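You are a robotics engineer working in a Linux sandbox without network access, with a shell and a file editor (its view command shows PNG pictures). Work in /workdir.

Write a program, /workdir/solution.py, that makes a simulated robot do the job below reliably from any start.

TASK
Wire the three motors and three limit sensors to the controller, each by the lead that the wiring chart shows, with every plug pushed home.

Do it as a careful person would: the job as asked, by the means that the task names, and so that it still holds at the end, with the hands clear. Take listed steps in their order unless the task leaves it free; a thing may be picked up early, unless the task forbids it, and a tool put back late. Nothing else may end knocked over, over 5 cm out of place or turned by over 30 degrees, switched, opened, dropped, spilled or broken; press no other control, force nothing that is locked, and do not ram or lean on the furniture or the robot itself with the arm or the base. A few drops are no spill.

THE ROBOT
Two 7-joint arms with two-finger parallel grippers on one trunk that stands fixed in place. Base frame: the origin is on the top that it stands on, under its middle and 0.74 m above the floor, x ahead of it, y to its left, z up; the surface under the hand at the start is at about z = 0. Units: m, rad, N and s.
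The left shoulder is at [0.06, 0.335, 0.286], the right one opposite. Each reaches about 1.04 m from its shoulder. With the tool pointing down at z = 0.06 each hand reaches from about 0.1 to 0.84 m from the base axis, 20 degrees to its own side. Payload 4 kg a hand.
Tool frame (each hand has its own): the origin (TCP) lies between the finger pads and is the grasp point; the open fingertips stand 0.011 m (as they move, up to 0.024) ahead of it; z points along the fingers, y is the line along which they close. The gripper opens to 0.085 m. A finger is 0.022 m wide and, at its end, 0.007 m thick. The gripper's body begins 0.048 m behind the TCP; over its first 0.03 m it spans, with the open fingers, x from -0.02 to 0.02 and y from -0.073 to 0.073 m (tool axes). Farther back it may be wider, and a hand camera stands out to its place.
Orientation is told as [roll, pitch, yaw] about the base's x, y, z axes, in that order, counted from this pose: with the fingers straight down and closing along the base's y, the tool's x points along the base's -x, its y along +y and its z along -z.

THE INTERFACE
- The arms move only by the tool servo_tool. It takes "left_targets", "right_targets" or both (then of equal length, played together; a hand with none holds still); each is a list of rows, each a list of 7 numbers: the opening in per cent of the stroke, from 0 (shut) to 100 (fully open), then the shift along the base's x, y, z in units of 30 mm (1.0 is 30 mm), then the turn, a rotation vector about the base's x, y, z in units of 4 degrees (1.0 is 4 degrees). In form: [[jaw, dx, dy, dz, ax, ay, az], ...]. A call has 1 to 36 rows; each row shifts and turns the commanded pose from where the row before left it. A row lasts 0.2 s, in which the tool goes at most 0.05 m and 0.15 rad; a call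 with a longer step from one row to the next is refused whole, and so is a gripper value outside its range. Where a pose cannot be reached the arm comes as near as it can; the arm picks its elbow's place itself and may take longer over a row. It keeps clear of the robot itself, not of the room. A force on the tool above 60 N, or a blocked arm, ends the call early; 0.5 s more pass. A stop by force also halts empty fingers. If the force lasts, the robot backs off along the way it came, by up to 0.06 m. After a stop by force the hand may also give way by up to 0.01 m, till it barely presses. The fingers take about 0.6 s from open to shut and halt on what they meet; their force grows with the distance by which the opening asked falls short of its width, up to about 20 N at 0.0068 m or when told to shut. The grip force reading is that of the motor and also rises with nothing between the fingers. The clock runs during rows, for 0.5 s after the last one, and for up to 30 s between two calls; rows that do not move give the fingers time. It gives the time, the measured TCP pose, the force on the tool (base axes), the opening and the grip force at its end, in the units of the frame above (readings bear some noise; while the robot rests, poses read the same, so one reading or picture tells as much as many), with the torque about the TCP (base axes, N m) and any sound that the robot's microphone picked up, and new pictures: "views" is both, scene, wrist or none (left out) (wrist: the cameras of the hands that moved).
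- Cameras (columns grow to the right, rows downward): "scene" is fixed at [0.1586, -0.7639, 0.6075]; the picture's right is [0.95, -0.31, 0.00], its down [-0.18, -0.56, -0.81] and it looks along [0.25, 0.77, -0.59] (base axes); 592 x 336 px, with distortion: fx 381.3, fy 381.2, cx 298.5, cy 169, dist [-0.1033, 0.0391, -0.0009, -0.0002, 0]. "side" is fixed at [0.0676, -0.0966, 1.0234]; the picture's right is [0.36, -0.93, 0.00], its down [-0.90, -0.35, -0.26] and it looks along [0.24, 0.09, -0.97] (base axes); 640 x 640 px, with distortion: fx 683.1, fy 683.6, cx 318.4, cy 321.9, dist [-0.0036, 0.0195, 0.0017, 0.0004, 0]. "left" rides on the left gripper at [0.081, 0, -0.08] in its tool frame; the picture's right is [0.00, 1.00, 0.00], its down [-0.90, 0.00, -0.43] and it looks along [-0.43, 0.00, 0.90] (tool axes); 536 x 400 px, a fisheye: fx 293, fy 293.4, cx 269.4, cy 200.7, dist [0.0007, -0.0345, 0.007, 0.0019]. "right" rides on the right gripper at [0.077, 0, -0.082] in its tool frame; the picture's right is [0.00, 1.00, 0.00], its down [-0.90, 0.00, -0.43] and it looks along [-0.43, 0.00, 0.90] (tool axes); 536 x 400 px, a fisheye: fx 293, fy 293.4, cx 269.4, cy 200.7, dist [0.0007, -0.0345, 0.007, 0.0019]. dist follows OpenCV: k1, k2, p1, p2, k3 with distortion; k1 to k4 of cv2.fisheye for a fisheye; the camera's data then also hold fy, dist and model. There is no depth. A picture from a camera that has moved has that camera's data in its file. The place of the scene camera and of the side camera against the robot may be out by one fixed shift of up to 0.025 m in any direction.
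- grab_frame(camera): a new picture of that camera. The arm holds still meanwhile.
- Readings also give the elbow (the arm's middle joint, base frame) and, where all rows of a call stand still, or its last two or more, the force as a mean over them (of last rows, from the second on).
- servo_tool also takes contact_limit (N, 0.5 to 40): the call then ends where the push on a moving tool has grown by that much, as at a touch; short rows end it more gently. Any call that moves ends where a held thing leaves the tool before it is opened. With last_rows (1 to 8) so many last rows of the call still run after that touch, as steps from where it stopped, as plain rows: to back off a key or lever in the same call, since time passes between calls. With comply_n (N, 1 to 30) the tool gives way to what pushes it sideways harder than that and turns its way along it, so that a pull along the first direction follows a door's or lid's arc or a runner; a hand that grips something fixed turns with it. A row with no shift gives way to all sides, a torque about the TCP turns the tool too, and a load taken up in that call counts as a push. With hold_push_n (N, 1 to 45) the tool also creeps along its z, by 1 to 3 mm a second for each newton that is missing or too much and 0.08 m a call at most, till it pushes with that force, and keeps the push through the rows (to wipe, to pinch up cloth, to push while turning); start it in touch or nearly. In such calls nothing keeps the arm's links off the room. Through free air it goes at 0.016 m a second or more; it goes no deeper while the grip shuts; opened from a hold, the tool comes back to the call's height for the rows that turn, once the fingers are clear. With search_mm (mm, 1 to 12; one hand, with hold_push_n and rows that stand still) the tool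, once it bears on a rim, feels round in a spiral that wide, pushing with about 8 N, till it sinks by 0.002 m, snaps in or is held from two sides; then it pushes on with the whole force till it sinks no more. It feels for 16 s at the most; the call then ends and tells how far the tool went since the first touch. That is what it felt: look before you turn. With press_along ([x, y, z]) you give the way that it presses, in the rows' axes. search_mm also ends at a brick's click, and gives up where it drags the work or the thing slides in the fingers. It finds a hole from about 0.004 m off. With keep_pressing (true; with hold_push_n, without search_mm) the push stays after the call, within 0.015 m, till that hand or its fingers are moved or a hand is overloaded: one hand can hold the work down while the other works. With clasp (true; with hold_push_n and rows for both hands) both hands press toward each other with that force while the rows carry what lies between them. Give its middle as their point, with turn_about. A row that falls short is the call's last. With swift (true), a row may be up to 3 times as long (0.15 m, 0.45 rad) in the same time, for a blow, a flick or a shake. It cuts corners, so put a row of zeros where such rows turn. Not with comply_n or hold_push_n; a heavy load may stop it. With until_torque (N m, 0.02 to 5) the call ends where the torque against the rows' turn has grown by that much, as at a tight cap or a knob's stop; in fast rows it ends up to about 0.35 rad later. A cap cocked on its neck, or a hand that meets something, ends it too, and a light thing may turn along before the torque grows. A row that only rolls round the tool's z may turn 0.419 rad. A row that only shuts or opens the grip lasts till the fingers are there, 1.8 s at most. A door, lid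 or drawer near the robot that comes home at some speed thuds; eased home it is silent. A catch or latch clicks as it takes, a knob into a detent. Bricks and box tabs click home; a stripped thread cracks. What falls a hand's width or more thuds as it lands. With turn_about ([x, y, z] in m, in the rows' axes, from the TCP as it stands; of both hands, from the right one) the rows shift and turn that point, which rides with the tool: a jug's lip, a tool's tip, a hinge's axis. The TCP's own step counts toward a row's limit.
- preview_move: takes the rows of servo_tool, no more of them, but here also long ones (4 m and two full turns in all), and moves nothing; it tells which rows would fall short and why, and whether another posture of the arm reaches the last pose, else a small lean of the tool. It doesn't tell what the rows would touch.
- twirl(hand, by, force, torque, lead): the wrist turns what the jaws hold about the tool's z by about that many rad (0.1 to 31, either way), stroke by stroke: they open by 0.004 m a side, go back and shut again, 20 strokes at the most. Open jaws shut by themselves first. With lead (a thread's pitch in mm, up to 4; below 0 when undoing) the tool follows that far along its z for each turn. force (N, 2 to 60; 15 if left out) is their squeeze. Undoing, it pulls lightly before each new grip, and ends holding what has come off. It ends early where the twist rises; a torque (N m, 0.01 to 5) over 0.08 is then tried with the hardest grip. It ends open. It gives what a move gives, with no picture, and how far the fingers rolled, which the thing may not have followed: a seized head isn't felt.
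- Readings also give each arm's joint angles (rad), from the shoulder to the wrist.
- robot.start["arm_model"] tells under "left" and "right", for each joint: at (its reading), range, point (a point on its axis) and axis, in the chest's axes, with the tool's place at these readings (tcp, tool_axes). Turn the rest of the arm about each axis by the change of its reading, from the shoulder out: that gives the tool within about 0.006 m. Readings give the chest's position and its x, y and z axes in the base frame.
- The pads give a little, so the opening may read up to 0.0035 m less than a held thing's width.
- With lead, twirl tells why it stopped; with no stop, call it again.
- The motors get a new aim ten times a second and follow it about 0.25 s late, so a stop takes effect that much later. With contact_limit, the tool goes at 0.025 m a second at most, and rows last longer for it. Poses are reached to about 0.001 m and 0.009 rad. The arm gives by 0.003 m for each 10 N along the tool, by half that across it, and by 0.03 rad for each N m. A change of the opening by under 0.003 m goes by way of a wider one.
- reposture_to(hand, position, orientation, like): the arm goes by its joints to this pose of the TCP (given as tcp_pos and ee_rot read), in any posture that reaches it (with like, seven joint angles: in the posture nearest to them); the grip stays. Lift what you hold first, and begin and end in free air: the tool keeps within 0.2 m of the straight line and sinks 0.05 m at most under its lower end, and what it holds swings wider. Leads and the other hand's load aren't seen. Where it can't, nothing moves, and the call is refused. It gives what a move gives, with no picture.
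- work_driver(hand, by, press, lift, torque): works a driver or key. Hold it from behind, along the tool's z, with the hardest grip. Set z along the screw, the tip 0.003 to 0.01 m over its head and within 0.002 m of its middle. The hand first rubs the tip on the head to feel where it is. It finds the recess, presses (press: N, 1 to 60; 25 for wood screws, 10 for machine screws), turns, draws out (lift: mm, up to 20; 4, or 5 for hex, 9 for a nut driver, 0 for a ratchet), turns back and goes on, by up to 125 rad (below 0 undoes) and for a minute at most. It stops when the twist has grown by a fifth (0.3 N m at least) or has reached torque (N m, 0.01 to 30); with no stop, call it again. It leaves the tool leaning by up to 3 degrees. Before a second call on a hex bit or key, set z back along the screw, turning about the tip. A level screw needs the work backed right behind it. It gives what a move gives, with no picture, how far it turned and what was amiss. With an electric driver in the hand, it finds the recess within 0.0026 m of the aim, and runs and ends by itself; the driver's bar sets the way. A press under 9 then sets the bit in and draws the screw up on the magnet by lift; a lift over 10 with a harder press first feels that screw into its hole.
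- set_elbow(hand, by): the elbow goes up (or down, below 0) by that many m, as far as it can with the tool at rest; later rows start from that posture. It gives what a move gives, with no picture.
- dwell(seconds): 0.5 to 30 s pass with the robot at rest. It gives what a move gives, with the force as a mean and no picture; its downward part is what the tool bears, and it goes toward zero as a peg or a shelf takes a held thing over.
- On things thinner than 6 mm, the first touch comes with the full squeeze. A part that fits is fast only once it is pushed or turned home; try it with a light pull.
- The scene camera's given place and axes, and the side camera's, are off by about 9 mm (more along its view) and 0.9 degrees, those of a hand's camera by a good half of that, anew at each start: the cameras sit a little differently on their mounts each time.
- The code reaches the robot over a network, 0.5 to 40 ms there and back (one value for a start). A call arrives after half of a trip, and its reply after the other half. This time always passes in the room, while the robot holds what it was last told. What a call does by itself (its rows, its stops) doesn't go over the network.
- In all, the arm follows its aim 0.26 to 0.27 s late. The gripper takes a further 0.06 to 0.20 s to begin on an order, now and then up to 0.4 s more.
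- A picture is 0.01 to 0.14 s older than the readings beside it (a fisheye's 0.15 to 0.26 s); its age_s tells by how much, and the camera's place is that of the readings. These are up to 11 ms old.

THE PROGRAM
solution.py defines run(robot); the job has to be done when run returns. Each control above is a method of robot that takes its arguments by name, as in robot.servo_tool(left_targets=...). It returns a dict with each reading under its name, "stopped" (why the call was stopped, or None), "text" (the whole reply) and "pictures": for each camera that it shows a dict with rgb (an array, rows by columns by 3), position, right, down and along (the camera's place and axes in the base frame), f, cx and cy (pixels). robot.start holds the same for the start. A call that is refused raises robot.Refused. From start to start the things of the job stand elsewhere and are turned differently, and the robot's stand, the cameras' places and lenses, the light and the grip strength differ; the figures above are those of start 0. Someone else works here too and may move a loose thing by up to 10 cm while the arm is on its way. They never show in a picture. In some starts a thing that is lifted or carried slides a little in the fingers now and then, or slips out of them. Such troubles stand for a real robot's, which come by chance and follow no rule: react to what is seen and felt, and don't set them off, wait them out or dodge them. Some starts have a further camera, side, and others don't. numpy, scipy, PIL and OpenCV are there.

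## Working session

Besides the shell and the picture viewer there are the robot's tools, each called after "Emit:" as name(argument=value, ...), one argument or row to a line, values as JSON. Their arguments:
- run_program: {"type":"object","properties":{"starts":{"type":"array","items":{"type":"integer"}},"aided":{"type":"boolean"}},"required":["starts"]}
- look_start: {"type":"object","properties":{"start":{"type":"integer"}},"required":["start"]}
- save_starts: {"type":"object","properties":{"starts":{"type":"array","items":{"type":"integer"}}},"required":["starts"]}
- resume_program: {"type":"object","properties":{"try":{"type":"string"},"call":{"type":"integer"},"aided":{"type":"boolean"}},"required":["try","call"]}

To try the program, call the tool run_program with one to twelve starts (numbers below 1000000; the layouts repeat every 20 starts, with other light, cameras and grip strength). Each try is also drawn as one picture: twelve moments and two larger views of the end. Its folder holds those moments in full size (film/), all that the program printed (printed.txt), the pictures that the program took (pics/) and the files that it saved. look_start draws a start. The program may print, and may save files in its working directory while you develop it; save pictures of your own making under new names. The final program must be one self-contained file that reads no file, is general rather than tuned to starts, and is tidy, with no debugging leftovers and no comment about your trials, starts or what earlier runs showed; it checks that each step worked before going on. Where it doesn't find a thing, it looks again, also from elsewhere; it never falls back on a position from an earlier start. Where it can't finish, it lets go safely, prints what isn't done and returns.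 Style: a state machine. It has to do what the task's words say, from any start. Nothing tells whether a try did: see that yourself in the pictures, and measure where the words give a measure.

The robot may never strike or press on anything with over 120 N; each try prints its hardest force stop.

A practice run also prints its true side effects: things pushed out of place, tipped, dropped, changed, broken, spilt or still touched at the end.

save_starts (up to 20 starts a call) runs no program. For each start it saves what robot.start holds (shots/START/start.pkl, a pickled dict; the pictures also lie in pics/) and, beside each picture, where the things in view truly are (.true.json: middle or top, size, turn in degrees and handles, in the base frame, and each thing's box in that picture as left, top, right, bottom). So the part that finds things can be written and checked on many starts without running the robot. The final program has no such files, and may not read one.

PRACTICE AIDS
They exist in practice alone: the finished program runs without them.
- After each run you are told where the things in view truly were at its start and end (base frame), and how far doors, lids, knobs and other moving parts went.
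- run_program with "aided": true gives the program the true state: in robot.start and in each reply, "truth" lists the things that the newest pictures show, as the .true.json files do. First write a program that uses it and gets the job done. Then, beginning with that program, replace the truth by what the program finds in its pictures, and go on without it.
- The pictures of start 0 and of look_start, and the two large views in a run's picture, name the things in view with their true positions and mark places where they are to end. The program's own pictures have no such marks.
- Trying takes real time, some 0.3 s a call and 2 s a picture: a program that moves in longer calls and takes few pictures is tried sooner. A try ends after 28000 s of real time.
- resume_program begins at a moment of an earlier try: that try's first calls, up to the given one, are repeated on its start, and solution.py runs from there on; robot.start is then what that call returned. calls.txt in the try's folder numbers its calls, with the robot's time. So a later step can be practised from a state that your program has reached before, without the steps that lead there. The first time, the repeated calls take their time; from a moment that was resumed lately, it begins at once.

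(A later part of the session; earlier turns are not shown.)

```bash
cd /workdir; cat src/50_arm.py src/60_hand.py
```

```text
# ---------------------------------------------------------------- the arms and the room

def hand_outline(opening):
    """Points on the fingers and their links, in the tool frame."""
    heights, known = [0.0, 0.016, 0.032, 0.039, 0.046, 0.054, 0.062, 0.072, 0.083, 0.094], [0, 0.032, 0.046, 0.072, 0.094]
    half_x = np.interp(heights, [0.03, 0.05, 0.07], [FINGER_WIDTH / 2, 0.014, 0.02])
    half_y = np.interp(heights, known, np.array([FINGER_THICKNESS, 0.015, 0.032, 0.057, 0.064])
                       + np.array([1, 1, 1, 0.15, 0.15]) * opening / 2)
    return np.array([[i * x, j * y, FINGERTIP - h] for x, y, h in zip(half_x, half_y, heights)
                     for i in (-1, 0, 1) for j in (-1, 0, 1)])


def zyz_angles(R):
    """Both sets of z-y-z angles of rotation matrices: (2, n, 3)."""
    first = np.stack([np.arctan2(R[:, 1, 2], R[:, 0, 2]), np.arccos(np.clip(R[:, 2, 2], -1, 1)),
                      np.arctan2(R[:, 2, 1], -R[:, 2, 0])], -1)
    return np.array([first, first * [1, -1, 1] + [np.pi, 0, np.pi]])


def steps(start, goals, shift=0.04, angle=0.13):
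    """Poses at short steps along straight lines through the goals."""
    poses = []
    for goal in goals:
        d, w = goal.p - start.p, rotvec(goal.R @ start.R.T)
        count = int(max(norm(d) / shift, norm(w) / angle)) + 1
        poses += [Pose(start.p + d * k / count, from_rotvec(w * k / count) @ start.R) for k in range(1, count + 1)]
        start = goal
    return poses


class Arm:
    """The kinematics of one arm, for many postures at once."""
    # Balls (x, y, z, radius in the tool frame) round the gripper's body, the wrist and the cameras.
    HAND_BALLS = np.array([[0, 0, -0.1, 0.045], [0, 0, -0.16, 0.052], [0, 0, -0.23, 0.06],
                           [0.08, 0, -0.09, 0.028], [0.055, 0, -0.16, 0.048]])
    UPPER_ARM, FOREARM = ((0.35, 0.05), (0.7, 0.058), (1.0, 0.072)), ((0.35, 0.055), (0.7, 0.055), (1.0, 0.065))

    def __init__(self, model, chest):
        self.at, self.limits = np.array(model["at"]), np.array(model["range"]).T
        self.points, self.axes = chest.apply(model["point"]), unit(np.array(model["axis"]) @ chest.R.T)
        self.crosses = np.array([np.cross(np.eye(3), axis) for axis in self.axes])
        self.tool = chest @ Pose(model["tcp"], np.array(model["tool_axes"]).T)
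        points, axes, tcp, self.upright_tool = self.chain(np.zeros(7))
        self.signs = np.sign(axes[np.arange(7), [2, 1] * 3 + [2]])
        self.shoulder = points[1]
        self.lengths = np.diff([points[1, 2], points[3, 2], points[5, 2], tcp[2]])

    def chain(self, q):
        """The joints' points and axes and the tool's place and axes."""
        R, shift, points, axes = np.broadcast_to(np.eye(3), q.shape[:-1] + (3, 3)), 0.0, [], []
        for i, cross in enumerate(self.crosses):
            points.append(R @ self.points[i] + shift)
            axes.append(R @ self.axes[i])
            angle = (q[..., i] - self.at[i])[..., None, None]
            R = R @ (np.eye(3) + np.sin(angle) * cross + (1 - np.cos(angle)) * (cross @ cross))
            shift = points[-1] - R @ self.points[i]
        return np.stack(points, -2), np.stack(axes, -2), R @ self.tool.p + shift, R @ self.tool.R

    def follow(self, q, poses):
        """The postures that the servo's least joint motion leads to: (poses, n, 7)."""
        track = []
        for pose in poses:
            points, axes, tcp, R = self.chain(q)
            jacobian = np.concatenate([np.cross(axes, tcp[:, None] - points), axes], -1)
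            error = np.concatenate([pose.p - tcp, rotvec(pose.R @ R.swapaxes(1, 2))], -1)[..., None]
            q = q + (jacobian @ np.linalg.solve(jacobian.swapaxes(1, 2) @ jacobian + 1e-5 * np.eye(6), error))[..., 0]
            track.append(q)
        return np.array(track)

    def reaches(self, pose):
        """Whether the wrist is neither too near to the shoulder nor too far from it."""
        upper, fore, hand = self.lengths
        span = norm(pose.p - hand * pose.R[:, 2] - self.shoulder)
        return np.sqrt(upper ** 2 + fore ** 2 + 2 * upper * fore * np.cos(self.limits[1, 3] - 0.06)) < span < upper + fore - 0.02

    def postures(self, pose):
        """Postures that reach a pose, with the elbow at many places above the arm."""
        if not self.reaches(pose):
            return np.zeros((0, 7))
        upper, fore, hand = self.lengths
        span = pose.p - hand * pose.R[:, 2] - self.shoulder
        along = (upper ** 2 - fore ** 2 + span @ span) / (2 * norm(span))
        side = unit(np.cross(span, EZ))
        swivel = np.arange(-85, 90, 10)[:, None] * DEG
        elbow = along * unit(span) + np.sqrt(upper ** 2 - along ** 2) * (
            np.cos(swivel) * np.cross(side, unit(span)) + np.sin(swivel) * side)
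        a, b = unit(elbow), unit(span - elbow)
        hinge = unit(np.cross(a, b))
        shoulders = zyz_angles(np.stack([np.cross(hinge, a), hinge, a], -1))
        wrists = zyz_angles(np.stack([np.cross(hinge, b), hinge, b], 1) @ pose.R @ self.upright_tool.T)
        bend = np.arccos(np.sum(a * b, -1))[:, None]
        q = np.concatenate([np.hstack([s, bend, w]) for s in shoulders for w in wrists]) * self.signs
        q = wrap(self.follow(wrap(q), [pose] * 3)[-1])
        return q[self.slack(q) > 0]

    def slack(self, q):
        """How far the joints are from their ends, less a margin."""
        return (np.minimum(q - self.limits[0], self.limits[1] - q) * [1, 1, 1, 3, 1, 1, 1]).min(-1) - 0.1

    def sway(self, q):
        """How far the balls may stray from their foreseen places. The servo swings the elbow, most where the wrist is straight."""
        shares = [f for f, _ in self.UPPER_ARM] + [1 - f for f, _ in self.FOREARM] + [0] * len(self.HAND_BALLS)
        return (0.015 + 0.035 * ramp(abs(q[..., 5:6]), 0.9, 0.45)) * shares

    def balls(self, q):
        """Centres and radii of balls round the arm, and the tool's place and axes."""
        points, _, tcp, R = self.chain(q)
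        shoulder, elbow, wrist = (points[..., i, :] for i in (1, 3, 5))
        centres = ([shoulder + f * (elbow - shoulder) for f, _ in self.UPPER_ARM]
                   + [elbow + f * (wrist - elbow) for f, _ in self.FOREARM]
                   + [tcp + R @ ball[:3] for ball in self.HAND_BALLS])
        radii = [r for _, r in self.UPPER_ARM + self.FOREARM] + list(self.HAND_BALLS[:, 3])
        return np.stack(centres, -2), np.array(radii), tcp, R


class Room:
    """The things that the hands and arms keep clear of, as boxes."""

    def __init__(self, face, middle, edge, columns):
        self.face, self.middle, self.edge, self.columns = face, middle, edge, columns       # the arms stand on these
        self.row = Pose([face, middle, SOCKET_HEIGHT], np.eye(3))
        right, left = middle + np.array(ROW_SPAN)
        far = 9.0
        self.boxes = np.array([
            [[face, right, -far], [face + DEVICE_DEPTH, left, DEVICE_HEIGHT]],
            [[face + 0.016, right, -far], [face + DEVICE_DEPTH, left, 0.105]],     # shafts and plungers
            [[face + 0.075, -far, -far], [far, left, 0.1]],                        # the chart's foot
            [[face + 0.12, -far, -far], [far, left, 0.3]],
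            [[face + 0.25, -far, -far], [far, far, far]],                          # the walls
            [[-far, edge, -far], [far, far, far]],
            [[0.08, -far, -far], [far, right - 0.09, 0.04]],                       # other work on the table
            [[face + 0.03, -far, -far], [far, right - 0.07, 0.3]],
            [[-0.06, -0.04, -far], [0.06, 0.04, 1.1]],                             # the robot's mast
        ])
        self.filled = set()     # the sockets with a plug in them

    def distance(self, points):
        plugs = [[[self.face - 0.045, self.middle + s.offset - 0.009, -1], [self.face, self.middle + s.offset + 0.009, 0.041]]
                 for s in self.filled]
        boxes = np.concatenate([self.boxes, np.reshape(plugs, (-1, 2, 3))])
        beyond = np.maximum(boxes[:, 0] - points[..., None, :], points[..., None, :] - boxes[:, 1])
        return (norm(np.maximum(beyond, 0)) + np.minimum(beyond.max(-1), 0)).min(-1)

    def hand_gap(self, tcp, R, opening):
        """The room left round the fingers and their links."""
        return self.distance(tcp[..., None, :] + hand_outline(opening) @ R.swapaxes(-1, -2)).min(-1)
# ---------------------------------------------------------------- moving a hand

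class Hitch(Exception):
    """A step did not go as planned."""


def raised(pose):
    """The pose, or one above it that is clear of the leads and the devices."""
    return pose.shifted(max(0.17 - pose.p[2], 0) * EZ)


class Hand:
    """One arm with its gripper and camera. Both hands share the newest readings."""

    def __init__(self, robot, name, readings):
        self.robot, self.name, self.readings = robot, name, readings
        chest = Pose(readings["chest position"], np.array(readings["chest axes"]).T)
        self.arm = Arm(robot.start["arm_model"][name], chest)
        self.opening = min(self.width, STROKE)
        self.mount = Pose(np.zeros(3), np.eye(3))     # corrects the camera's stated pose
        self.row = None                               # the sockets' pose, as this camera has it
        self.parked = self.q                          # its posture while the other hand works
        self.other = self.room = None
        self.random = np.random.default_rng(0)

    @property
    def pose(self):
        roll, pitch, yaw = self.readings[self.name + "_ee_rot"]
        return Pose(self.readings[self.name + "_tcp_pos"], attitude(yaw, pitch, roll) @ TOOL_DOWN)

    @property
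    def q(self):
        return np.array(self.readings[self.name + "_joint angles"])

    @property
    def width(self):
        return self.readings[self.name + "_gripper_width"]

    def view(self):
        """The picture that came with the last move."""
        picture = self.readings["pictures"][self.name]
        return View(picture, View.stated_pose(picture) @ self.mount)

    def glide(self, *goals, opening=None, rest=0, step=0.04, **options):
        """Goes in straight lines through the goals and rests for some rows. Tells why it was stopped."""
        if opening is not None:
            self.opening = opening
        jaw, poses = 100 * self.opening / STROKE, [self.pose] + steps(self.pose, goals, step)
        rows = [[jaw, *(b.p - a.p) / 0.03, *rotvec(b.R @ a.R.T) / (4 * DEG)] for a, b in zip(poses, poses[1:])]
        rows = np.array(rows + [[jaw, 0, 0, 0, 0, 0, 0]] * rest, float).tolist()
        for first in range(0, len(rows), 36):
            self.readings.update(self.robot.servo_tool(**{self.name + "_targets": rows[first:first + 36]}, **options))
            if self.readings["stopped"] or not self.is_at(poses[:first + 37][-1]):
                break
        return self.readings["stopped"]

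    def is_at(self, pose):
        return norm(self.pose.p - pose.p) < 0.012 and norm(rotvec(self.pose.R @ pose.R.T)) < 0.06

    def arrives(self, *goals, **options):
        """A glide through free air. It falls short where the robot would meet itself."""
        stopped = self.glide(*goals, **options)
        if stopped:
            raise Hitch(f"the {self.name} hand was {stopped.split(';')[0]}")
        return not goals or self.is_at(goals[-1])

    def move(self, *goals, **options):
        if not self.arrives(*goals, **options):
            raise Hitch(f"the {self.name} hand fell short")

    def settle(self, goal, tolerance):
        for _ in range(3):
            if norm(goal.p - self.pose.p) < tolerance:
                break
            self.move(Pose(self.pose.p + 0.85 * (goal.p - self.pose.p), goal.R), rest=1)

    def look(self, *goals):
        self.arrives(*goals, rest=4, views="wrist")
        return self.view()

    def gaps(self, q, opening):
        """The room left round the arm and round the fingers, in these postures."""
        centres, radii, tcp, R = self.arm.balls(q)
        others, other_radii, other_tcp, _ = self.other.arm.balls(self.other.parked)
        columns = [self.other.arm.shoulder * [1, 1, f] for f in (0.3, 0.65, 1.0)]
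        others, other_radii = np.vstack([others, other_tcp, *columns]), np.r_[other_radii, 0.08, 0.06, 0.06, 0.07]
        to_other = norm(np.concatenate([centres, tcp[..., None, :]], -2)[..., None, :] - others) - other_radii
        to_other = (to_other.min(-1) - np.r_[radii, 0.07]).min(-1) - 0.02
        to_column = (norm(centres[..., 6:, :2] - self.arm.shoulder[:2]) - radii[6:] - 0.06
                     + np.maximum(centres[..., 6:, 2] - self.arm.shoulder[2], 0)).min(-1)
        to_room = (np.minimum(self.room.distance(centres), centres[..., 2] - 0.02) - radii).min(-1)
        to_wall = (self.room.edge - centres[..., 1] - radii - self.arm.sway(q)).min(-1)
        return np.minimum.reduce([to_other, to_column, to_room, to_wall]), self.room.hand_gap(tcp, R, opening)

    def strain(self, q, poses, opening):
        """A cost for serving the poses from each of the postures q; infinite where it cannot be done."""
        track = np.concatenate([q[None], self.arm.follow(q, steps(poses[0], poses))])
        slack = self.arm.slack(track).min(0)
        fit = (slack > 0) & (abs(np.diff(track, axis=0)).max((0, 2)) < 0.4)
        cost = np.full(len(q), np.inf)
        if fit.any():
            gap = self.gaps(track[:, fit], opening)[0].min(0)
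            cost[fit] = np.where(gap > 0, 0.6 / (slack[fit] + 0.1) + 0.1 / (abs(gap) + 0.02), np.inf)
        return cost

    def ways(self, poses, opening):
        """Postures at the first pose from which the servo gets through all the poses: (cost, posture), best first."""
        if not all(self.arm.reaches(pose) for pose in poses):
            return []
        q = self.arm.postures(poses[0])
        if len(q) == 0:
            return []
        cost = self.strain(q, poses, opening) + abs(q - self.q).max(-1) / JOINT_SPEED
        return [(cost[i], q[i]) for i in np.argsort(cost) if np.isfinite(cost[i])]

    def passable(self, track):
        """Which of these tracks of postures (steps, n, 7) keep clear, as far as their ends do."""
        tcp = self.arm.chain(track)[2]
        clear = tcp[..., 2].min(0) > np.minimum(tcp[0, :, 2], tcp[-1, :, 2]).clip(max=0.12) - 0.012
        for gap in self.gaps(track, STROKE / 2):
            ends = np.minimum(np.minimum(gap[0], gap[-1]), 0.02)
            clear &= (gap.min(0) > ends - 0.004)
        return clear & (self.arm.slack(track[1:]).min(0) > -0.05)

    def swings(self, start, goal):
        """Which of these straight ways in joint space the robot may take."""
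        shares = np.linspace(0, 1, 13)[:, None, None]
        track = start + shares * (goal - start)
        tcp = self.arm.chain(track)[2]
        clear = ((norm(tcp - tcp[0] - shares * (tcp[-1] - tcp[0])).max(0) < 0.16)
                 & (tcp[..., 2].min(0) > np.minimum(tcp[0, :, 2], tcp[-1, :, 2]) - 0.035))
        if clear.any():
            clear[clear] = self.passable(track[:, clear])
        return clear

    def route(self, goal):
        """Postures by which the arm gets to a posture; None where no way is found."""
        start = self.q[None]
        if self.swings(start, goal[None])[0]:
            return [goal]
        for spread in (0.15, 0.3, 0.6):
            via = start + self.random.uniform(0.1, 0.9, (500, 1)) * (goal - start) + spread * self.random.normal(size=(500, 7))
            via = via[self.arm.slack(via) > 0]
            via = via[(np.minimum(*self.gaps(via, STROKE)) > 0.02) & (self.arm.chain(via)[2][:, 2] > 0.12)]
            via = via[np.argsort(abs(via - start).max(-1) + abs(via - goal).max(-1))[:150]]
            early, late = self.swings(start, via), self.swings(via, goal[None])
            if (early & late).any():
                return [via[early & late][0], goal]
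            pairs = np.reshape(list(product(via[early][:12], via[late][:12])), (-1, 2, 7))
            pairs = pairs[self.swings(pairs[:, 0], pairs[:, 1])]
            if len(pairs):
                return [*pairs[0], goal]
        return None

    def draw_in(self):
        """Swings the elbow clear of what it is too near to. The tool stays where it is."""
        if self.gaps(self.q, STROKE)[0] < -0.005:
            q = self.arm.postures(self.pose)
            q = q[(self.gaps(q, STROKE)[0] > 0.005) & (abs(q - self.q).max(-1) < 1.0)]
            q = q[self.swings(self.q[None], q)] if len(q) else q
            if len(q):
                dbg("draw in", self.gaps(self.q, STROKE)[0])  #DEV
                self.reposture(q[abs(q - self.q).max(-1).argmin()])

    def travel(self, poses, opening):
        """Goes to the first pose, in a posture from which the servo gets through the others. Tells whether it could."""
        self.draw_in()
        ways = self.ways(poses, opening)
        for goals in ([poses[0]], [raised(self.pose), raised(poses[0]), poses[0]]) if ways else ():
            track = np.concatenate([self.q[None, None], self.arm.follow(self.q[None], steps(self.pose, goals))])
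            if (abs(np.diff(track, axis=0)).max() < 0.4 and self.passable(track)[0]
                    and self.strain(track[-1], poses, opening)[0] < ways[0][0]):
                if self.arrives(*goals, opening=opening):
                    return True
                break
        for _, goal in ways[:5]:
            route = self.route(goal)
            if route and self.opening > STROKE / 2 > opening:
                self.glide(opening=opening, rest=1)
            if route and all(map(self.reposture, route)):
                self.move(poses[0], opening=opening)
                return True
        return False

    def go_to(self, poses, opening):
        """Travels to the first of the poses; where that is cramped, by way of the free air before the robot."""
        if self.travel(poses, opening):
            return True
        for x, share in ((0.42, 0.3), (0.35, -0.2), (0.45, -0.6)):
            stage = Pose([x, share * self.arm.shoulder[1], 0.3], poses[0].R)
            if self.travel([stage, raised(poses[0]), *poses], opening):
                self.move(raised(poses[0]), poses[0])
                return True
        return False

    def reposture(self, q):
        """Goes to a posture by the joints. Tells whether the robot took the order."""
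        _, _, tcp, R = self.arm.chain(q)
        angles = Rotation.from_matrix(R @ TOOL_DOWN).as_euler("xyz")
        try:
            self.readings.update(self.robot.reposture_to(hand=self.name, position=tcp.tolist(),
                                                         orientation=angles.tolist(), like=q.tolist()))
        except self.robot.Refused:
            return False
        if self.readings["stopped"]:
            raise Hitch(f"the {self.name} arm was stopped ({self.readings['stopped']})")
        return True

    def park(self):
        """Goes up and out of the other hand's way."""
        side = min(0.9 * self.arm.shoulder[1], self.room.edge - 0.2)
        places = [(0.3, 0.58, 25), (0.42, 0.55, 12), (0.42, 0.46, 12)]
        if side < 0.8 * self.arm.shoulder[1] and side > 0:      # too near to the wall to lean back
            del places[0]
        if not any(self.go_to([hand_pose([x, side, z], yaw * DEG, tilt * DEG)], self.opening)
                   for (x, z, tilt), yaw in product(places, (0, 40, -40))):
            raise Hitch(f"the {self.name} arm finds no way to its rest")
        self.parked = self.q
```

```bash
cd /workdir/dev; cat sv.py; cat lib.py | head -120; cat rec.py
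```

```text
import sys,glob,cv2,numpy as np
# sv.py run start kind(s|d) [from to] [out]
d=f'/workdir/runs/{int(sys.argv[1]):03d}_start{sys.argv[2]}'; kind=sys.argv[3]
lo,hi=(int(sys.argv[4]),int(sys.argv[5])) if len(sys.argv)>5 else (0,9999)
fs=[f for f in sorted(glob.glob(f'{d}/{kind[0]}_*.jpg')) if lo<=int(f.split('/')[-1][2:6])<=hi and kind[1:] in f.split('/')[-1]]
ims=[cv2.imread(f) for f in fs]
if kind[0]=='s':
    cols=4 if len(ims)>15 else 3 if len(ims)>4 else 2; k={4:.5,3:.62,2:.9}[cols]
    ims=[cv2.resize(i,None,fx=k,fy=k,interpolation=cv2.INTER_AREA) for i in ims][:36]
else: cols=min(6,len(ims)); ims=ims[:30]
ims+=[ims[0]*0]*(-len(ims)%cols)
cv2.imwrite('/workdir/v/'+(sys.argv[6] if len(sys.argv)>6 else 'a')+'.png',np.vstack([np.hstack(ims[i:i+cols]) for i in range(0,len(ims),cols)])); print(len(fs))
import glob,pickle,json,os,sys,time
exec(compile('\n\n'.join(open(f).read() for f in sorted(glob.glob('/workdir/src/*.py'))),'sol','exec'))
np.set_printoptions(precision=3,suppress=True,linewidth=220)
ROWS={**{s:(0.4745,-0.06) for s in (0,1,3,4,9,11,12,14,15,17,18)},2:(0.4745,0.035),13:(0.4745,0.035),5:(0.4245,0.19),6:(0.4745,0.19),7:(0.4245,0.39),8:(0.4745,0.24),10:(0.4245,0.34),16:(0.4745,0.34),19:(0.4745,0.39)}
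def start(s): return pickle.load(open(f'/workdir/shots/{s}/start.pkl','rb'))
def truth(s):
    P={}
    for c in ('side','scene','left','right'):
        try: d=json.load(open(f'/workdir/shots/{s}/pics/000_{c}.true.json'))
        except: continue
        for t in d['things']:
            if 'plug' in t['name']: P[(t['name'],*t['centre'])]=(t['name'].split()[0],np.array(t['centre']),wrap((t['yaw']+90)*DEG))
    return list(P.values())
class Fake:
    """kinematic stand-in"""
    class Refused(Exception): pass
    def __init__(s,n):
        s.start=start(n); s.r={k:v for k,v in s.start.items()}; s.t=0; s.log=[]
        chest=Pose(s.r["chest position"],np.array(s.r["chest axes"]).T)
        s.arms={h:Arm(s.start['arm_model'][h],chest) for h in HANDS}
    def set(s,h,q):
        _,_,p,R=s.arms[h].chain(q); s.r[h+'_joint angles']=q; s.r[h+'_tcp_pos']=p; s.r[h+'_ee_rot']=Rotation.from_matrix(R@TOOL_DOWN).as_euler('xyz'); s.r['t']=s.t
        return dict(s.r)
    def servo_tool(s,**k):
        h='left' if 'left_targets' in k else 'right'; q=np.array(s.r[h+'_joint angles']); _,_,p,R=s.arms[h].chain(q); P=[]
        for r in k[h+'_targets']:
            p=p+np.array(r[1:4])*0.03; R=from_rotvec(np.array(r[4:])*4*DEG)@R; P.append(Pose(p,R))
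        s.t+=0.2*len(P)+0.5; s.log.append(f's{len(P)}')
        return s.set(h,s.arms[h].follow(q[None],P+P[-1:]*2)[-1,0])
    def reposture_to(s,hand,position,orientation,like):
        d=abs(np.array(like)-s.r[hand+'_joint angles']).max()/0.35; s.t+=d+0.5; s.log.append(f'R{d:.0f}')
        return s.set(hand,np.array(like))
def hands(robot,room):
    rd=dict(robot.start); H={h:Hand(robot,h,rd) for h in HANDS}
    H['left'].other,H['right'].other=H['right'],H['left']
    for h in H.values(): h.room=room
    return H
KIND={c:(BLADE if c in('red','green','blue') else PIN) for c in COLOURS}
def draw(img,view,pose,kind,k=1,col=(255,0,255),off=(0,0)):
    pts,n,w,b=plug_outline(kind,(view.pose.p-pose.p)@pose.R)
    for u in view.project(pose.apply(pts)):
        cv2.circle(img,tuple(((u-off+0.5)*k*16-8).astype(int)),int(1.0*16*max(1,k/4)),col,-1,cv2.LINE_AA,4)
def crop(view,pose,kind,half=60,k=4,txt=''):
    c=view.project(pose.p).round().astype(int); o=c-half
    im=cv2.getRectSubPix(view.rgb,(2*half+1,2*half+1),(float(c[0]),float(c[1]))); im=cv2.resize(im,None,fx=k,fy=k,interpolation=cv2.INTER_CUBIC)
    draw(im,view,pose,kind,k,off=o)
    for i,l in enumerate(txt.split('\n')): cv2.putText(im,l,(3,14+14*i),0,0.45,(255,255,0),1,cv2.LINE_AA)
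    return im
def mont(ims,cols,f='/workdir/v/a.png'):
    ims=list(ims); ims+=[ims[0]*0]*(-len(ims)%cols)
    cv2.imwrite(f,np.vstack([np.hstack(ims[i:i+cols]) for i in range(0,len(ims),cols)])[...,::-1])
def record(d):
    if not os.path.exists(d): d=glob.glob(f'/workdir/runs/{int(d):03d}_*')[0]
    out=[]; f=open(d+'/rec.pkl','rb')
    while True:
        try: out.append(pickle.load(f))
        except EOFError: return out
def six(P): return '(' + ' '.join(f'{v:.1f}' for v in P.p * 1000) + ' | ' + ' '.join(f'{v:.1f}' for v in Rotation.from_matrix(P.R).as_euler('xyz', degrees=True)) + ')'
def dbg(*a,**k): print(*a)
COLS=np.array([[.06,.336],[.06,-.336]])
BGR={'red':(255,60,60),'green':(60,255,60),'blue':(80,140,255),'purple':(230,100,255),'yellow':(255,255,0),'white':(255,255,255)}
def surveys():
    out={}
    for d in sorted(glob.glob('/workdir/runs/009_*')+glob.glob('/workdir/runs/011_*')):
        if os.path.exists(d+'/view0.34.pkl'):
            out[int(d.split('start')[1])%20]=[pickle.load(open(d+f'/view{h}.pkl','rb')) for h in (0.34,0.38)]
    for s,(row,V) in pickle.load(open('/workdir/dev/chart.pkl','rb')).items():
        out.setdefault(s,[(*V[2],row[0],row[1],row[1]+.46)]*2)
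    return {s:[Sight(View(p,Pose(a,b)),Room(f,m,e,COLS)) for p,a,b,f,m,e in v] for s,v in sorted(out.items())}
def ortho(sight,leads=(),txt='',k=700):
    room=sight.room; P=grid([room.face+0.02,room.middle+0.45,0.005],-EY/k,-EX/k,int(.88*k),int(.39*k)); im=sight.view.sample(P)
    u=lambda q:np.stack([(room.middle+0.45-q[...,1])*k,(room.face+0.02-q[...,0])*k],-1).round().astype(np.int32)
    for i,l in enumerate(leads):
        if l is None: continue
        cv2.polylines(im,[u(l.line)],False,(0,0,0),1,cv2.LINE_AA)
        for p in l.plugs:
            if p: cv2.arrowedLine(im,tuple(u(p.pose.p)),tuple(u(p.pose.apply([.04,0,0]))),(255,0,255),1,cv2.LINE_AA)
        cv2.putText(im,'<'+''.join(c[0] for c in l.covers),(40+i*70,im.shape[0]-4),0,0.55,BGR[l.colour],1,cv2.LINE_AA)
    cv2.putText(im,txt,(3,im.shape[0]-4),0,0.55,(0,255,255),1,cv2.LINE_AA)
    return im,u
import re
CH=['green','red','blue','purple','yellow','white']
def Psix(s):
    v=np.array(s.replace('|','').strip('()').split(),float); return Pose(v[:3]/1000,Rotation.from_euler('xyz',v[3:],degrees=True).as_matrix())
class Try:
    def __init__(s,run,st):
        s.d=f'/workdir/runs/{run:03d}_start{st}'; s.R=record(s.d); s.log=open(s.d+'/log.txt').read()
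        s.cal={m[0]:[Psix(x) for x in m[1:]] for m in re.findall(r'calibrated (\w+) \((.*?)\) \((.*?)\)',s.log)}
        s.row=list(s.cal.values())[-1][0]; s.edge=float(re.search(r'\] row \S+ \S+ \S+ (\S+)',s.log)[1])
    def room(s,n):
        room=Room(s.row.p[0],s.row.p[1],s.edge,COLS); room.filled={k for k in SOCKETS for m in re.findall(r'\[(\d+) \d+s\] PRINT '+k.name+': .* plug in',s.log) if int(m)<=n}; return room
    def sight(s,n):
        h,pic=list(s.R[n][2]['pictures'].items())[0]
        return h,Sight(View(pic,View.stated_pose(pic)@s.cal[h][1]),s.room(n))


import pickle as _pk, time as _tm, traceback as _tb, builtins as _bi
_run = run
_REC = None
def six(P):
    return '(' + ' '.join(f'{v:.1f}' for v in P.p * 1000) + ' | ' + ' '.join(f'{v:.1f}' for v in Rotation.from_matrix(P.R).as_euler('xyz', degrees=True)) + ')'
def _draw(img, view, pose, kind, k=1, col=(255, 0, 255), off=(0, 0)):
    pts, n, w, b = plug_outline(kind, (view.pose.p - pose.p) @ pose.R)
    for u in view.project(pose.apply(pts)):
        cv2.circle(img, tuple(((u - off + 0.5) * k * 16 - 8).astype(int)), 16, col, -1, cv2.LINE_AA, 4)
def dbg(*a, sights=None, plug=None, survey=None, leads=(), plan=None):
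    r = _REC
    if r is None: return
    np.set_printoptions(precision=4, suppress=True, linewidth=250, legacy='1.25')
    _bi.print(f'[{r.n} {r.t:.0f}s]', *[round(float(x), 4) if isinstance(x, (float, np.floating)) else x for x in a], file=r.log, flush=True)
    if sights:
        v = sights[-1].view; c = v.project(plug.pose.p).round().astype(int); h = 70
        im = cv2.resize(cv2.getRectSubPix(v.rgb, (2 * h + 1, 2 * h + 1), (float(np.clip(c[0], 0, 535)), float(np.clip(c[1], 0, 399)))), None, fx=2, fy=2, interpolation=cv2.INTER_CUBIC)
        _draw(im, v, plug.pose, plug.kind, 2, off=c - h)
        cv2.putText(im, f'{r.n} {a[0]} {a[1]}', (3, 14), 0, 0.5, (255, 255, 0), 1, cv2.LINE_AA)
        r.k += 1; cv2.imwrite(f'd_{r.n:04d}_{r.k:03d}_{a[0]}.jpg', im[..., ::-1])
    global _IM, _U
    if survey:
        room = survey.room; P = grid([room.face + 0.03, room.middle + 0.46, 0.007], -0.001 * EY, -0.001 * EX, 920, 420)
        _IM = im = survey.view.sample(P)
        _U = u = lambda q: np.stack([(room.middle + 0.46 - q[..., 1]) * 1000, (room.face + 0.03 - q[..., 0]) * 1000], -1).round().astype(np.int32)
        for i, l in enumerate(leads):
            cv2.polylines(im, [u(l.line)], False, (0, 0, 0), 1, cv2.LINE_AA)
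            for p in l.plugs:
                if p: cv2.arrowedLine(im, tuple(u(p.pose.p)), tuple(u(p.pose.apply([0.04, 0, 0]))), (255, 0, 255), 1, cv2.LINE_AA)
            if l.covers: cv2.putText(im, l.colour[0] + '<' + ''.join(c[0] for c in l.covers), (90 + i * 110, 410), 0, 0.8, (255, 255, 255), 2, cv2.LINE_AA)
        cv2.putText(im, f'{r.n}', (3, 410), 0, 0.9, (255, 255, 0), 2, cv2.LINE_AA)
        r.sn = r.n; cv2.imwrite(f's_{r.n:04d}.jpg', im[..., ::-1])
    if plan:
        m = plan.move
        a, b = (m.spot.p, m.spot.apply(m.length * EY)) if isinstance(m, Stroke) else (m.plug.pose.p, m.goal.p)
        cv2.arrowedLine(_IM, tuple(_U(a)), tuple(_U(b)), (255, 128, 0) if isinstance(m, Stroke) else (0, 255, 255), 2, cv2.LINE_AA, 0, 0.08)
        cv2.putText(_IM, f'{plan.hand.name[0]} {plan.cost:.1f}', (780, 410), 0, 0.9, (0, 255, 255), 2, cv2.LINE_AA)
        cv2.imwrite(f's_{r.sn:04d}.jpg', _IM[..., ::-1])
        _bi.print('      ', 'rake ' + m.colour if isinstance(m, Stroke) else f'{m.plug.colour} to {m.socket.name if m.socket else "table"} move {m.cost:.1f} grasp {plan.grasp.cost:.1f}', file=r.log, flush=True)
class _Rec:
    def __init__(s, robot):
        s.r = robot; s.start = robot.start; s.Refused = robot.Refused; s.f = open('rec.pkl', 'wb'); s.n = 0; s.t = 0; s.k = 0
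        s.log = open('log.txt', 'w')
        _pk.dump(('start', {}, dict(robot.start)), s.f)
    def __getattr__(s, name):
        def call(**k):
            s.n += 1
            try: r = getattr(s.r, name)(**k)
            except s.Refused as e:
                _pk.dump((name, k, str(e)), s.f); s.f.flush(); dbg('REFUSED', name, e); raise
            s.t = r.get('t', s.t)
            heard = [l for l in r.get('text', '').split('\n') if 'heard' in l]
            if heard or r.get('stopped'): dbg('   ', name, heard, (r.get('stopped') or '')[:90])
            _pk.dump((name, k, dict(r)), s.f); s.f.flush()
            return r
        return call
def run(robot):
    global print, _REC
    _REC = rec = _Rec(robot); t0 = _tm.time()
    def print(*a):
        dbg('PRINT', *a)
        if not str(a[0]).endswith('plug in') and 'chart shows' not in str(a[0]): _bi.print(f'[{rec.n}]', *[str(x)[:1500 if 'Trace' in str(x) else 110] for x in a])
    try: _run(rec)
    except Exception: print(_tb.format_exc())
    print(f'sim {rec.t:.0f} real {_tm.time() - t0:.0f} cpu {_tm.process_time():.0f}')
```

```bash
cd /workdir/dev; python3 sv.py 24 230 s 0 700 a; python3 sv.py 24 230 s 701 1400 b; grep -E "PRINT|^       |left the tool" ../runs/024_start230/log.txt | cut -c1-130 | head -150
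```

```text
59
37
[17 43s] PRINT The chart shows: X MOTOR green, Y MOTOR red, Z MOTOR blue, X LIMIT purple, Y LIMIT yellow, Z LIMIT white
       green to table move -16.0 grasp 1.0
       yellow to table move -21.5 grasp 0.0
       yellow to table move -15.8 grasp 0.8
       yellow to table move -20.2 grasp 1.8
       purple to LIMITS X move 2.2 grasp 7.7
[102 234s] PRINT GRASP: the purple plug has something in the fingers' way
       purple to LIMITS X move 2.1 grasp 7.8
[127 281s] PRINT LIMITS X: purple plug in
       blue to table move -2.6 grasp 0.0
       purple to X LIMIT move 0.0 grasp 0.2
[166 360s] PRINT X LIMIT: purple plug in
       green to X MOTOR move 2.6 grasp 0.0
[192 409s] PRINT X MOTOR: green plug in
       green to MOTORS X move 0.0 grasp 2.1
[214 453s] PRINT MOTORS X: green plug in
       yellow to table move -19.4 grasp 6.0
       red to Y MOTOR move 2.8 grasp 0.2
[250 539s] PRINT Y MOTOR: red plug in
       rake red
       rake red
       blue to table move -14.8 grasp 0.0
       rake blue
       rake blue
       blue to table move -12.5 grasp 1.0
[322 776s]     servo_tool [] stopped in row 10 (left hand): the held thing left the tool; the commanded pose is now the
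[322 776s] PRINT PUT_DOWN: the left hand was stopped in row 10 (left hand): the held thing left the tool
       blue to table move -4.0 grasp 2.4
       blue to table move -5.1 grasp 0.6
       rake red
       red to table move -8.1 grasp 6.7
[377 937s] PRINT APPROACH: the red plug cannot be taken as it lies
       rake red
[399 986s] PRINT X MOTOR: its plug has come out
       green to table move -2.7 grasp 0.0
       red to table move -27.4 grasp 3.5
       green to X MOTOR move 0.0 grasp 0.0
[490 1211s] PRINT X MOTOR: green plug in
       rake red
       rake red
       yellow to table move -21.7 grasp 3.1
[533 1319s] PRINT APPROACH: the yellow plug cannot be taken as it lies
       yellow to table move -38.7 grasp 0.0
       yellow to LIMITS Y move 0.0 grasp 0.0
[580 1428s] PRINT LIMITS Y: yellow plug in
       yellow to Y LIMIT move 0.0 grasp 0.0
[609 1495s] PRINT Y LIMIT: yellow plug in
       white to Z LIMIT move 1.1 grasp 0.0
[624 1532s] PRINT INSERT: the white plug does not go in
       white to Z LIMIT move 2.5 grasp 0.0
[657 1592s] PRINT Z LIMIT: white plug in
       white to table move -16.2 grasp 4.3
       rake white
       rake white
[725 1780s] PRINT Y LIMIT: its plug has come out
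       yellow to Y LIMIT move 0.0 grasp 0.0
[750 1836s] PRINT Y LIMIT: yellow plug in
       white to table move -22.5 grasp 3.3
[759 1888s] PRINT APPROACH: the white plug is not where it was seen
       white to table move -33.5 grasp 0.0
       rake white
       rake white
       white to LIMITS Z move 19.8 grasp 1.3
[836 2084s] PRINT LIMITS Z: white plug in
       blue to MOTORS Z move 12.9 grasp 0.7
[846 2110s] PRINT GRASP: the blue plug has something in the fingers' way
       blue to MOTORS Z move 24.9 grasp 1.0
[862 2146s]     servo_tool [] stopped in row 5 (left hand): the held thing left the tool; the commanded pose is now the 
[862 2146s] PRINT CARRY: the left hand was stopped in row 5 (left hand): the held thing left the tool
       blue to Z MOTOR move 61.4 grasp 0.0
[884 2204s]     servo_tool [] stopped in row 5 (left hand): the held thing left the tool; the commanded pose is now the 
[885 2205s] PRINT INSERT: the blue plug does not go in
       blue to Z MOTOR move 28.4 grasp 2.6
[896 2225s] PRINT GRASP: the blue plug has something in the fingers' way
       blue to Z MOTOR move 30.4 grasp 6.3
[909 2250s] PRINT CARRY: the left hand was stopped in row 1 (left hand): the force on the tool changed by as much as was asked
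[911 2252s] PRINT PUT_DOWN: the left hand was stopped in row 1 (left hand): the force on the tool changed by as much as was asked
       blue to MOTORS Z move 59.6 grasp 0.9
[939 2309s] PRINT MOTORS Z: blue plug in
[976 2370s] PRINT MOTORS X: green plug in
       rake blue
[995 2420s] PRINT MOTORS Z: its plug has come out
       rake red
[1023 2478s] PRINT Y MOTOR: its plug has come out
       red to table move -15.1 grasp 0.0
       red to Y MOTOR move 1.2 grasp 3.1
[1069 2598s] PRINT Y MOTOR: red plug in
       rake red
       red to table move -5.7 grasp 1.0
[1098 2702s] PRINT The red plug lies on its side, and is tipped over.
       red to table move -2.2 grasp 4.4
[1110 2755s] PRINT APPROACH: the red plug cannot be taken as it lies
       rake red
       rake red
       red to MOTORS Y move 7.1 grasp 1.2
[1136 2831s] PRINT APPROACH: the red plug cannot be taken as it lies
       rake red
[1186 2927s] PRINT Z LIMIT: white plug in
[1200 2948s] PRINT Y LIMIT: yellow plug in
[1214 2970s] PRINT X LIMIT: purple plug in
[1229 2993s] PRINT LIMITS Z: white plug in
[1246 3017s] PRINT LIMITS Y: yellow plug in
[1260 3039s] PRINT LIMITS X: purple plug in
[1274 3060s] PRINT MOTORS X: green plug in
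[1289 3082s] PRINT Y MOTOR: red plug in
[1307 3112s] PRINT X MOTOR: green plug in
[1323 3140s] PRINT Not done: Z MOTOR (no plug), MOTORS Y (no plug), MOTORS Z (no plug).
[1323 3140s] PRINT sim 3140 real 3595 cpu 581
```

View /workdir/v/a.png

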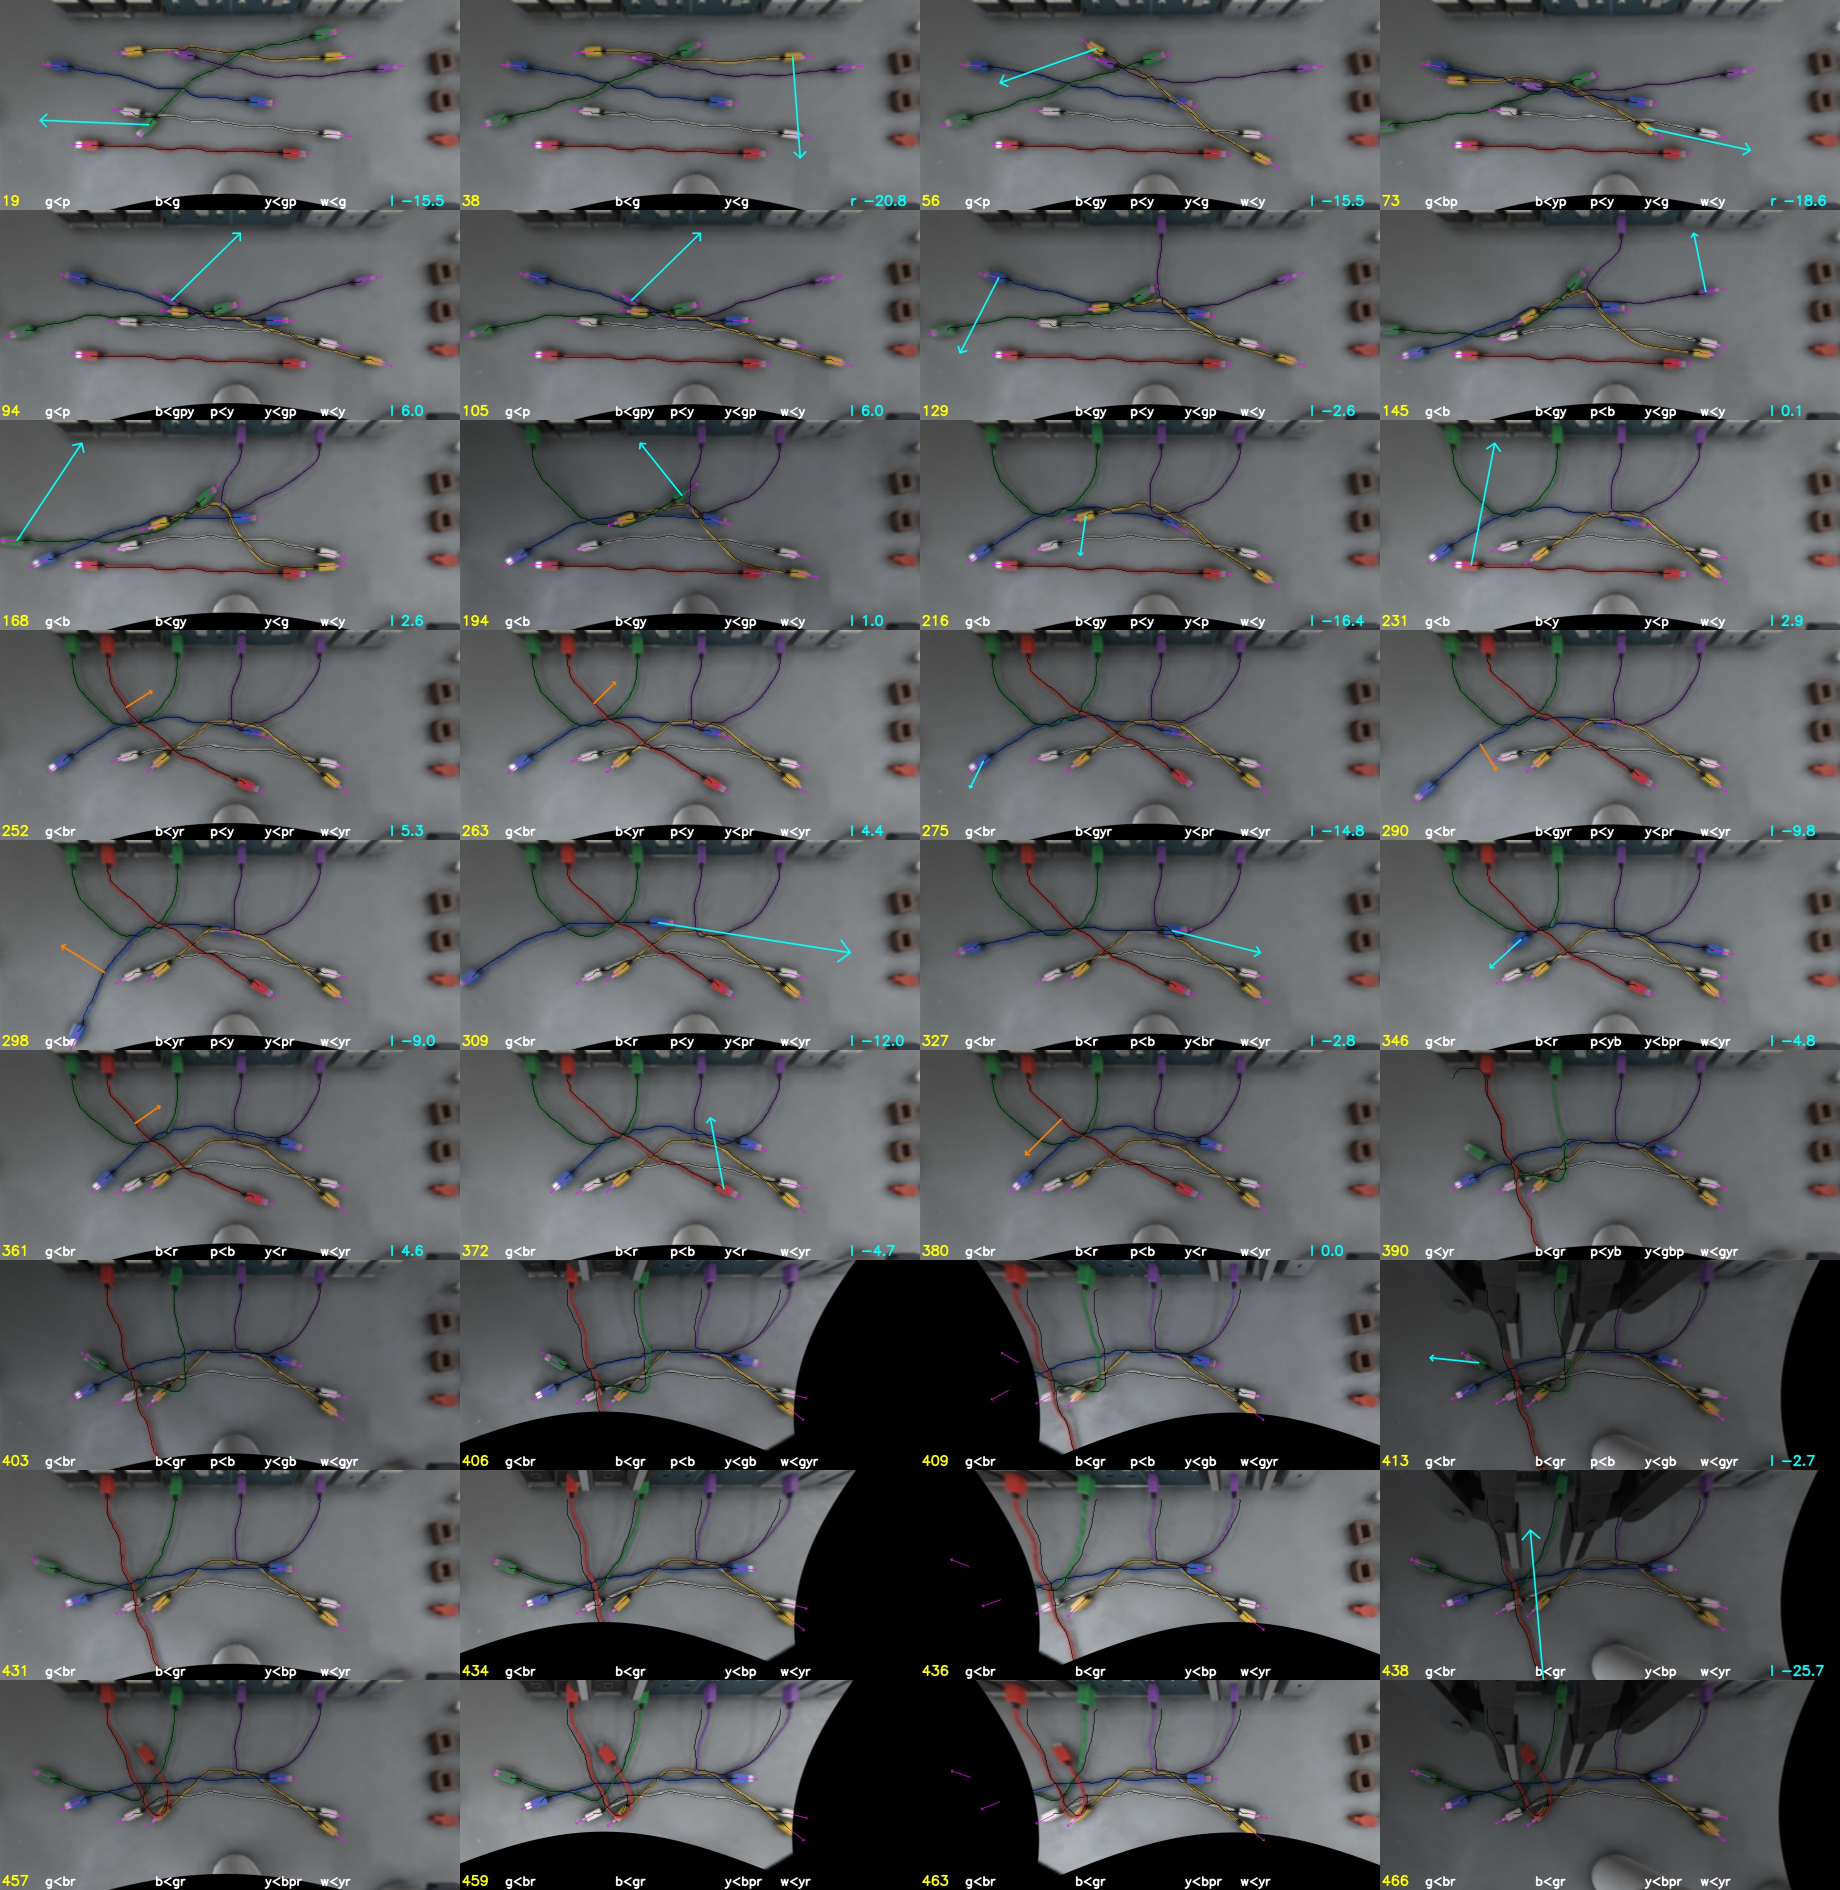

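```bash
cd /workdir/dev; python3 sv.py 24 230 s 467 940 a; python3 sv.py 24 230 s 941 1400 b
```

```text
41
19
```

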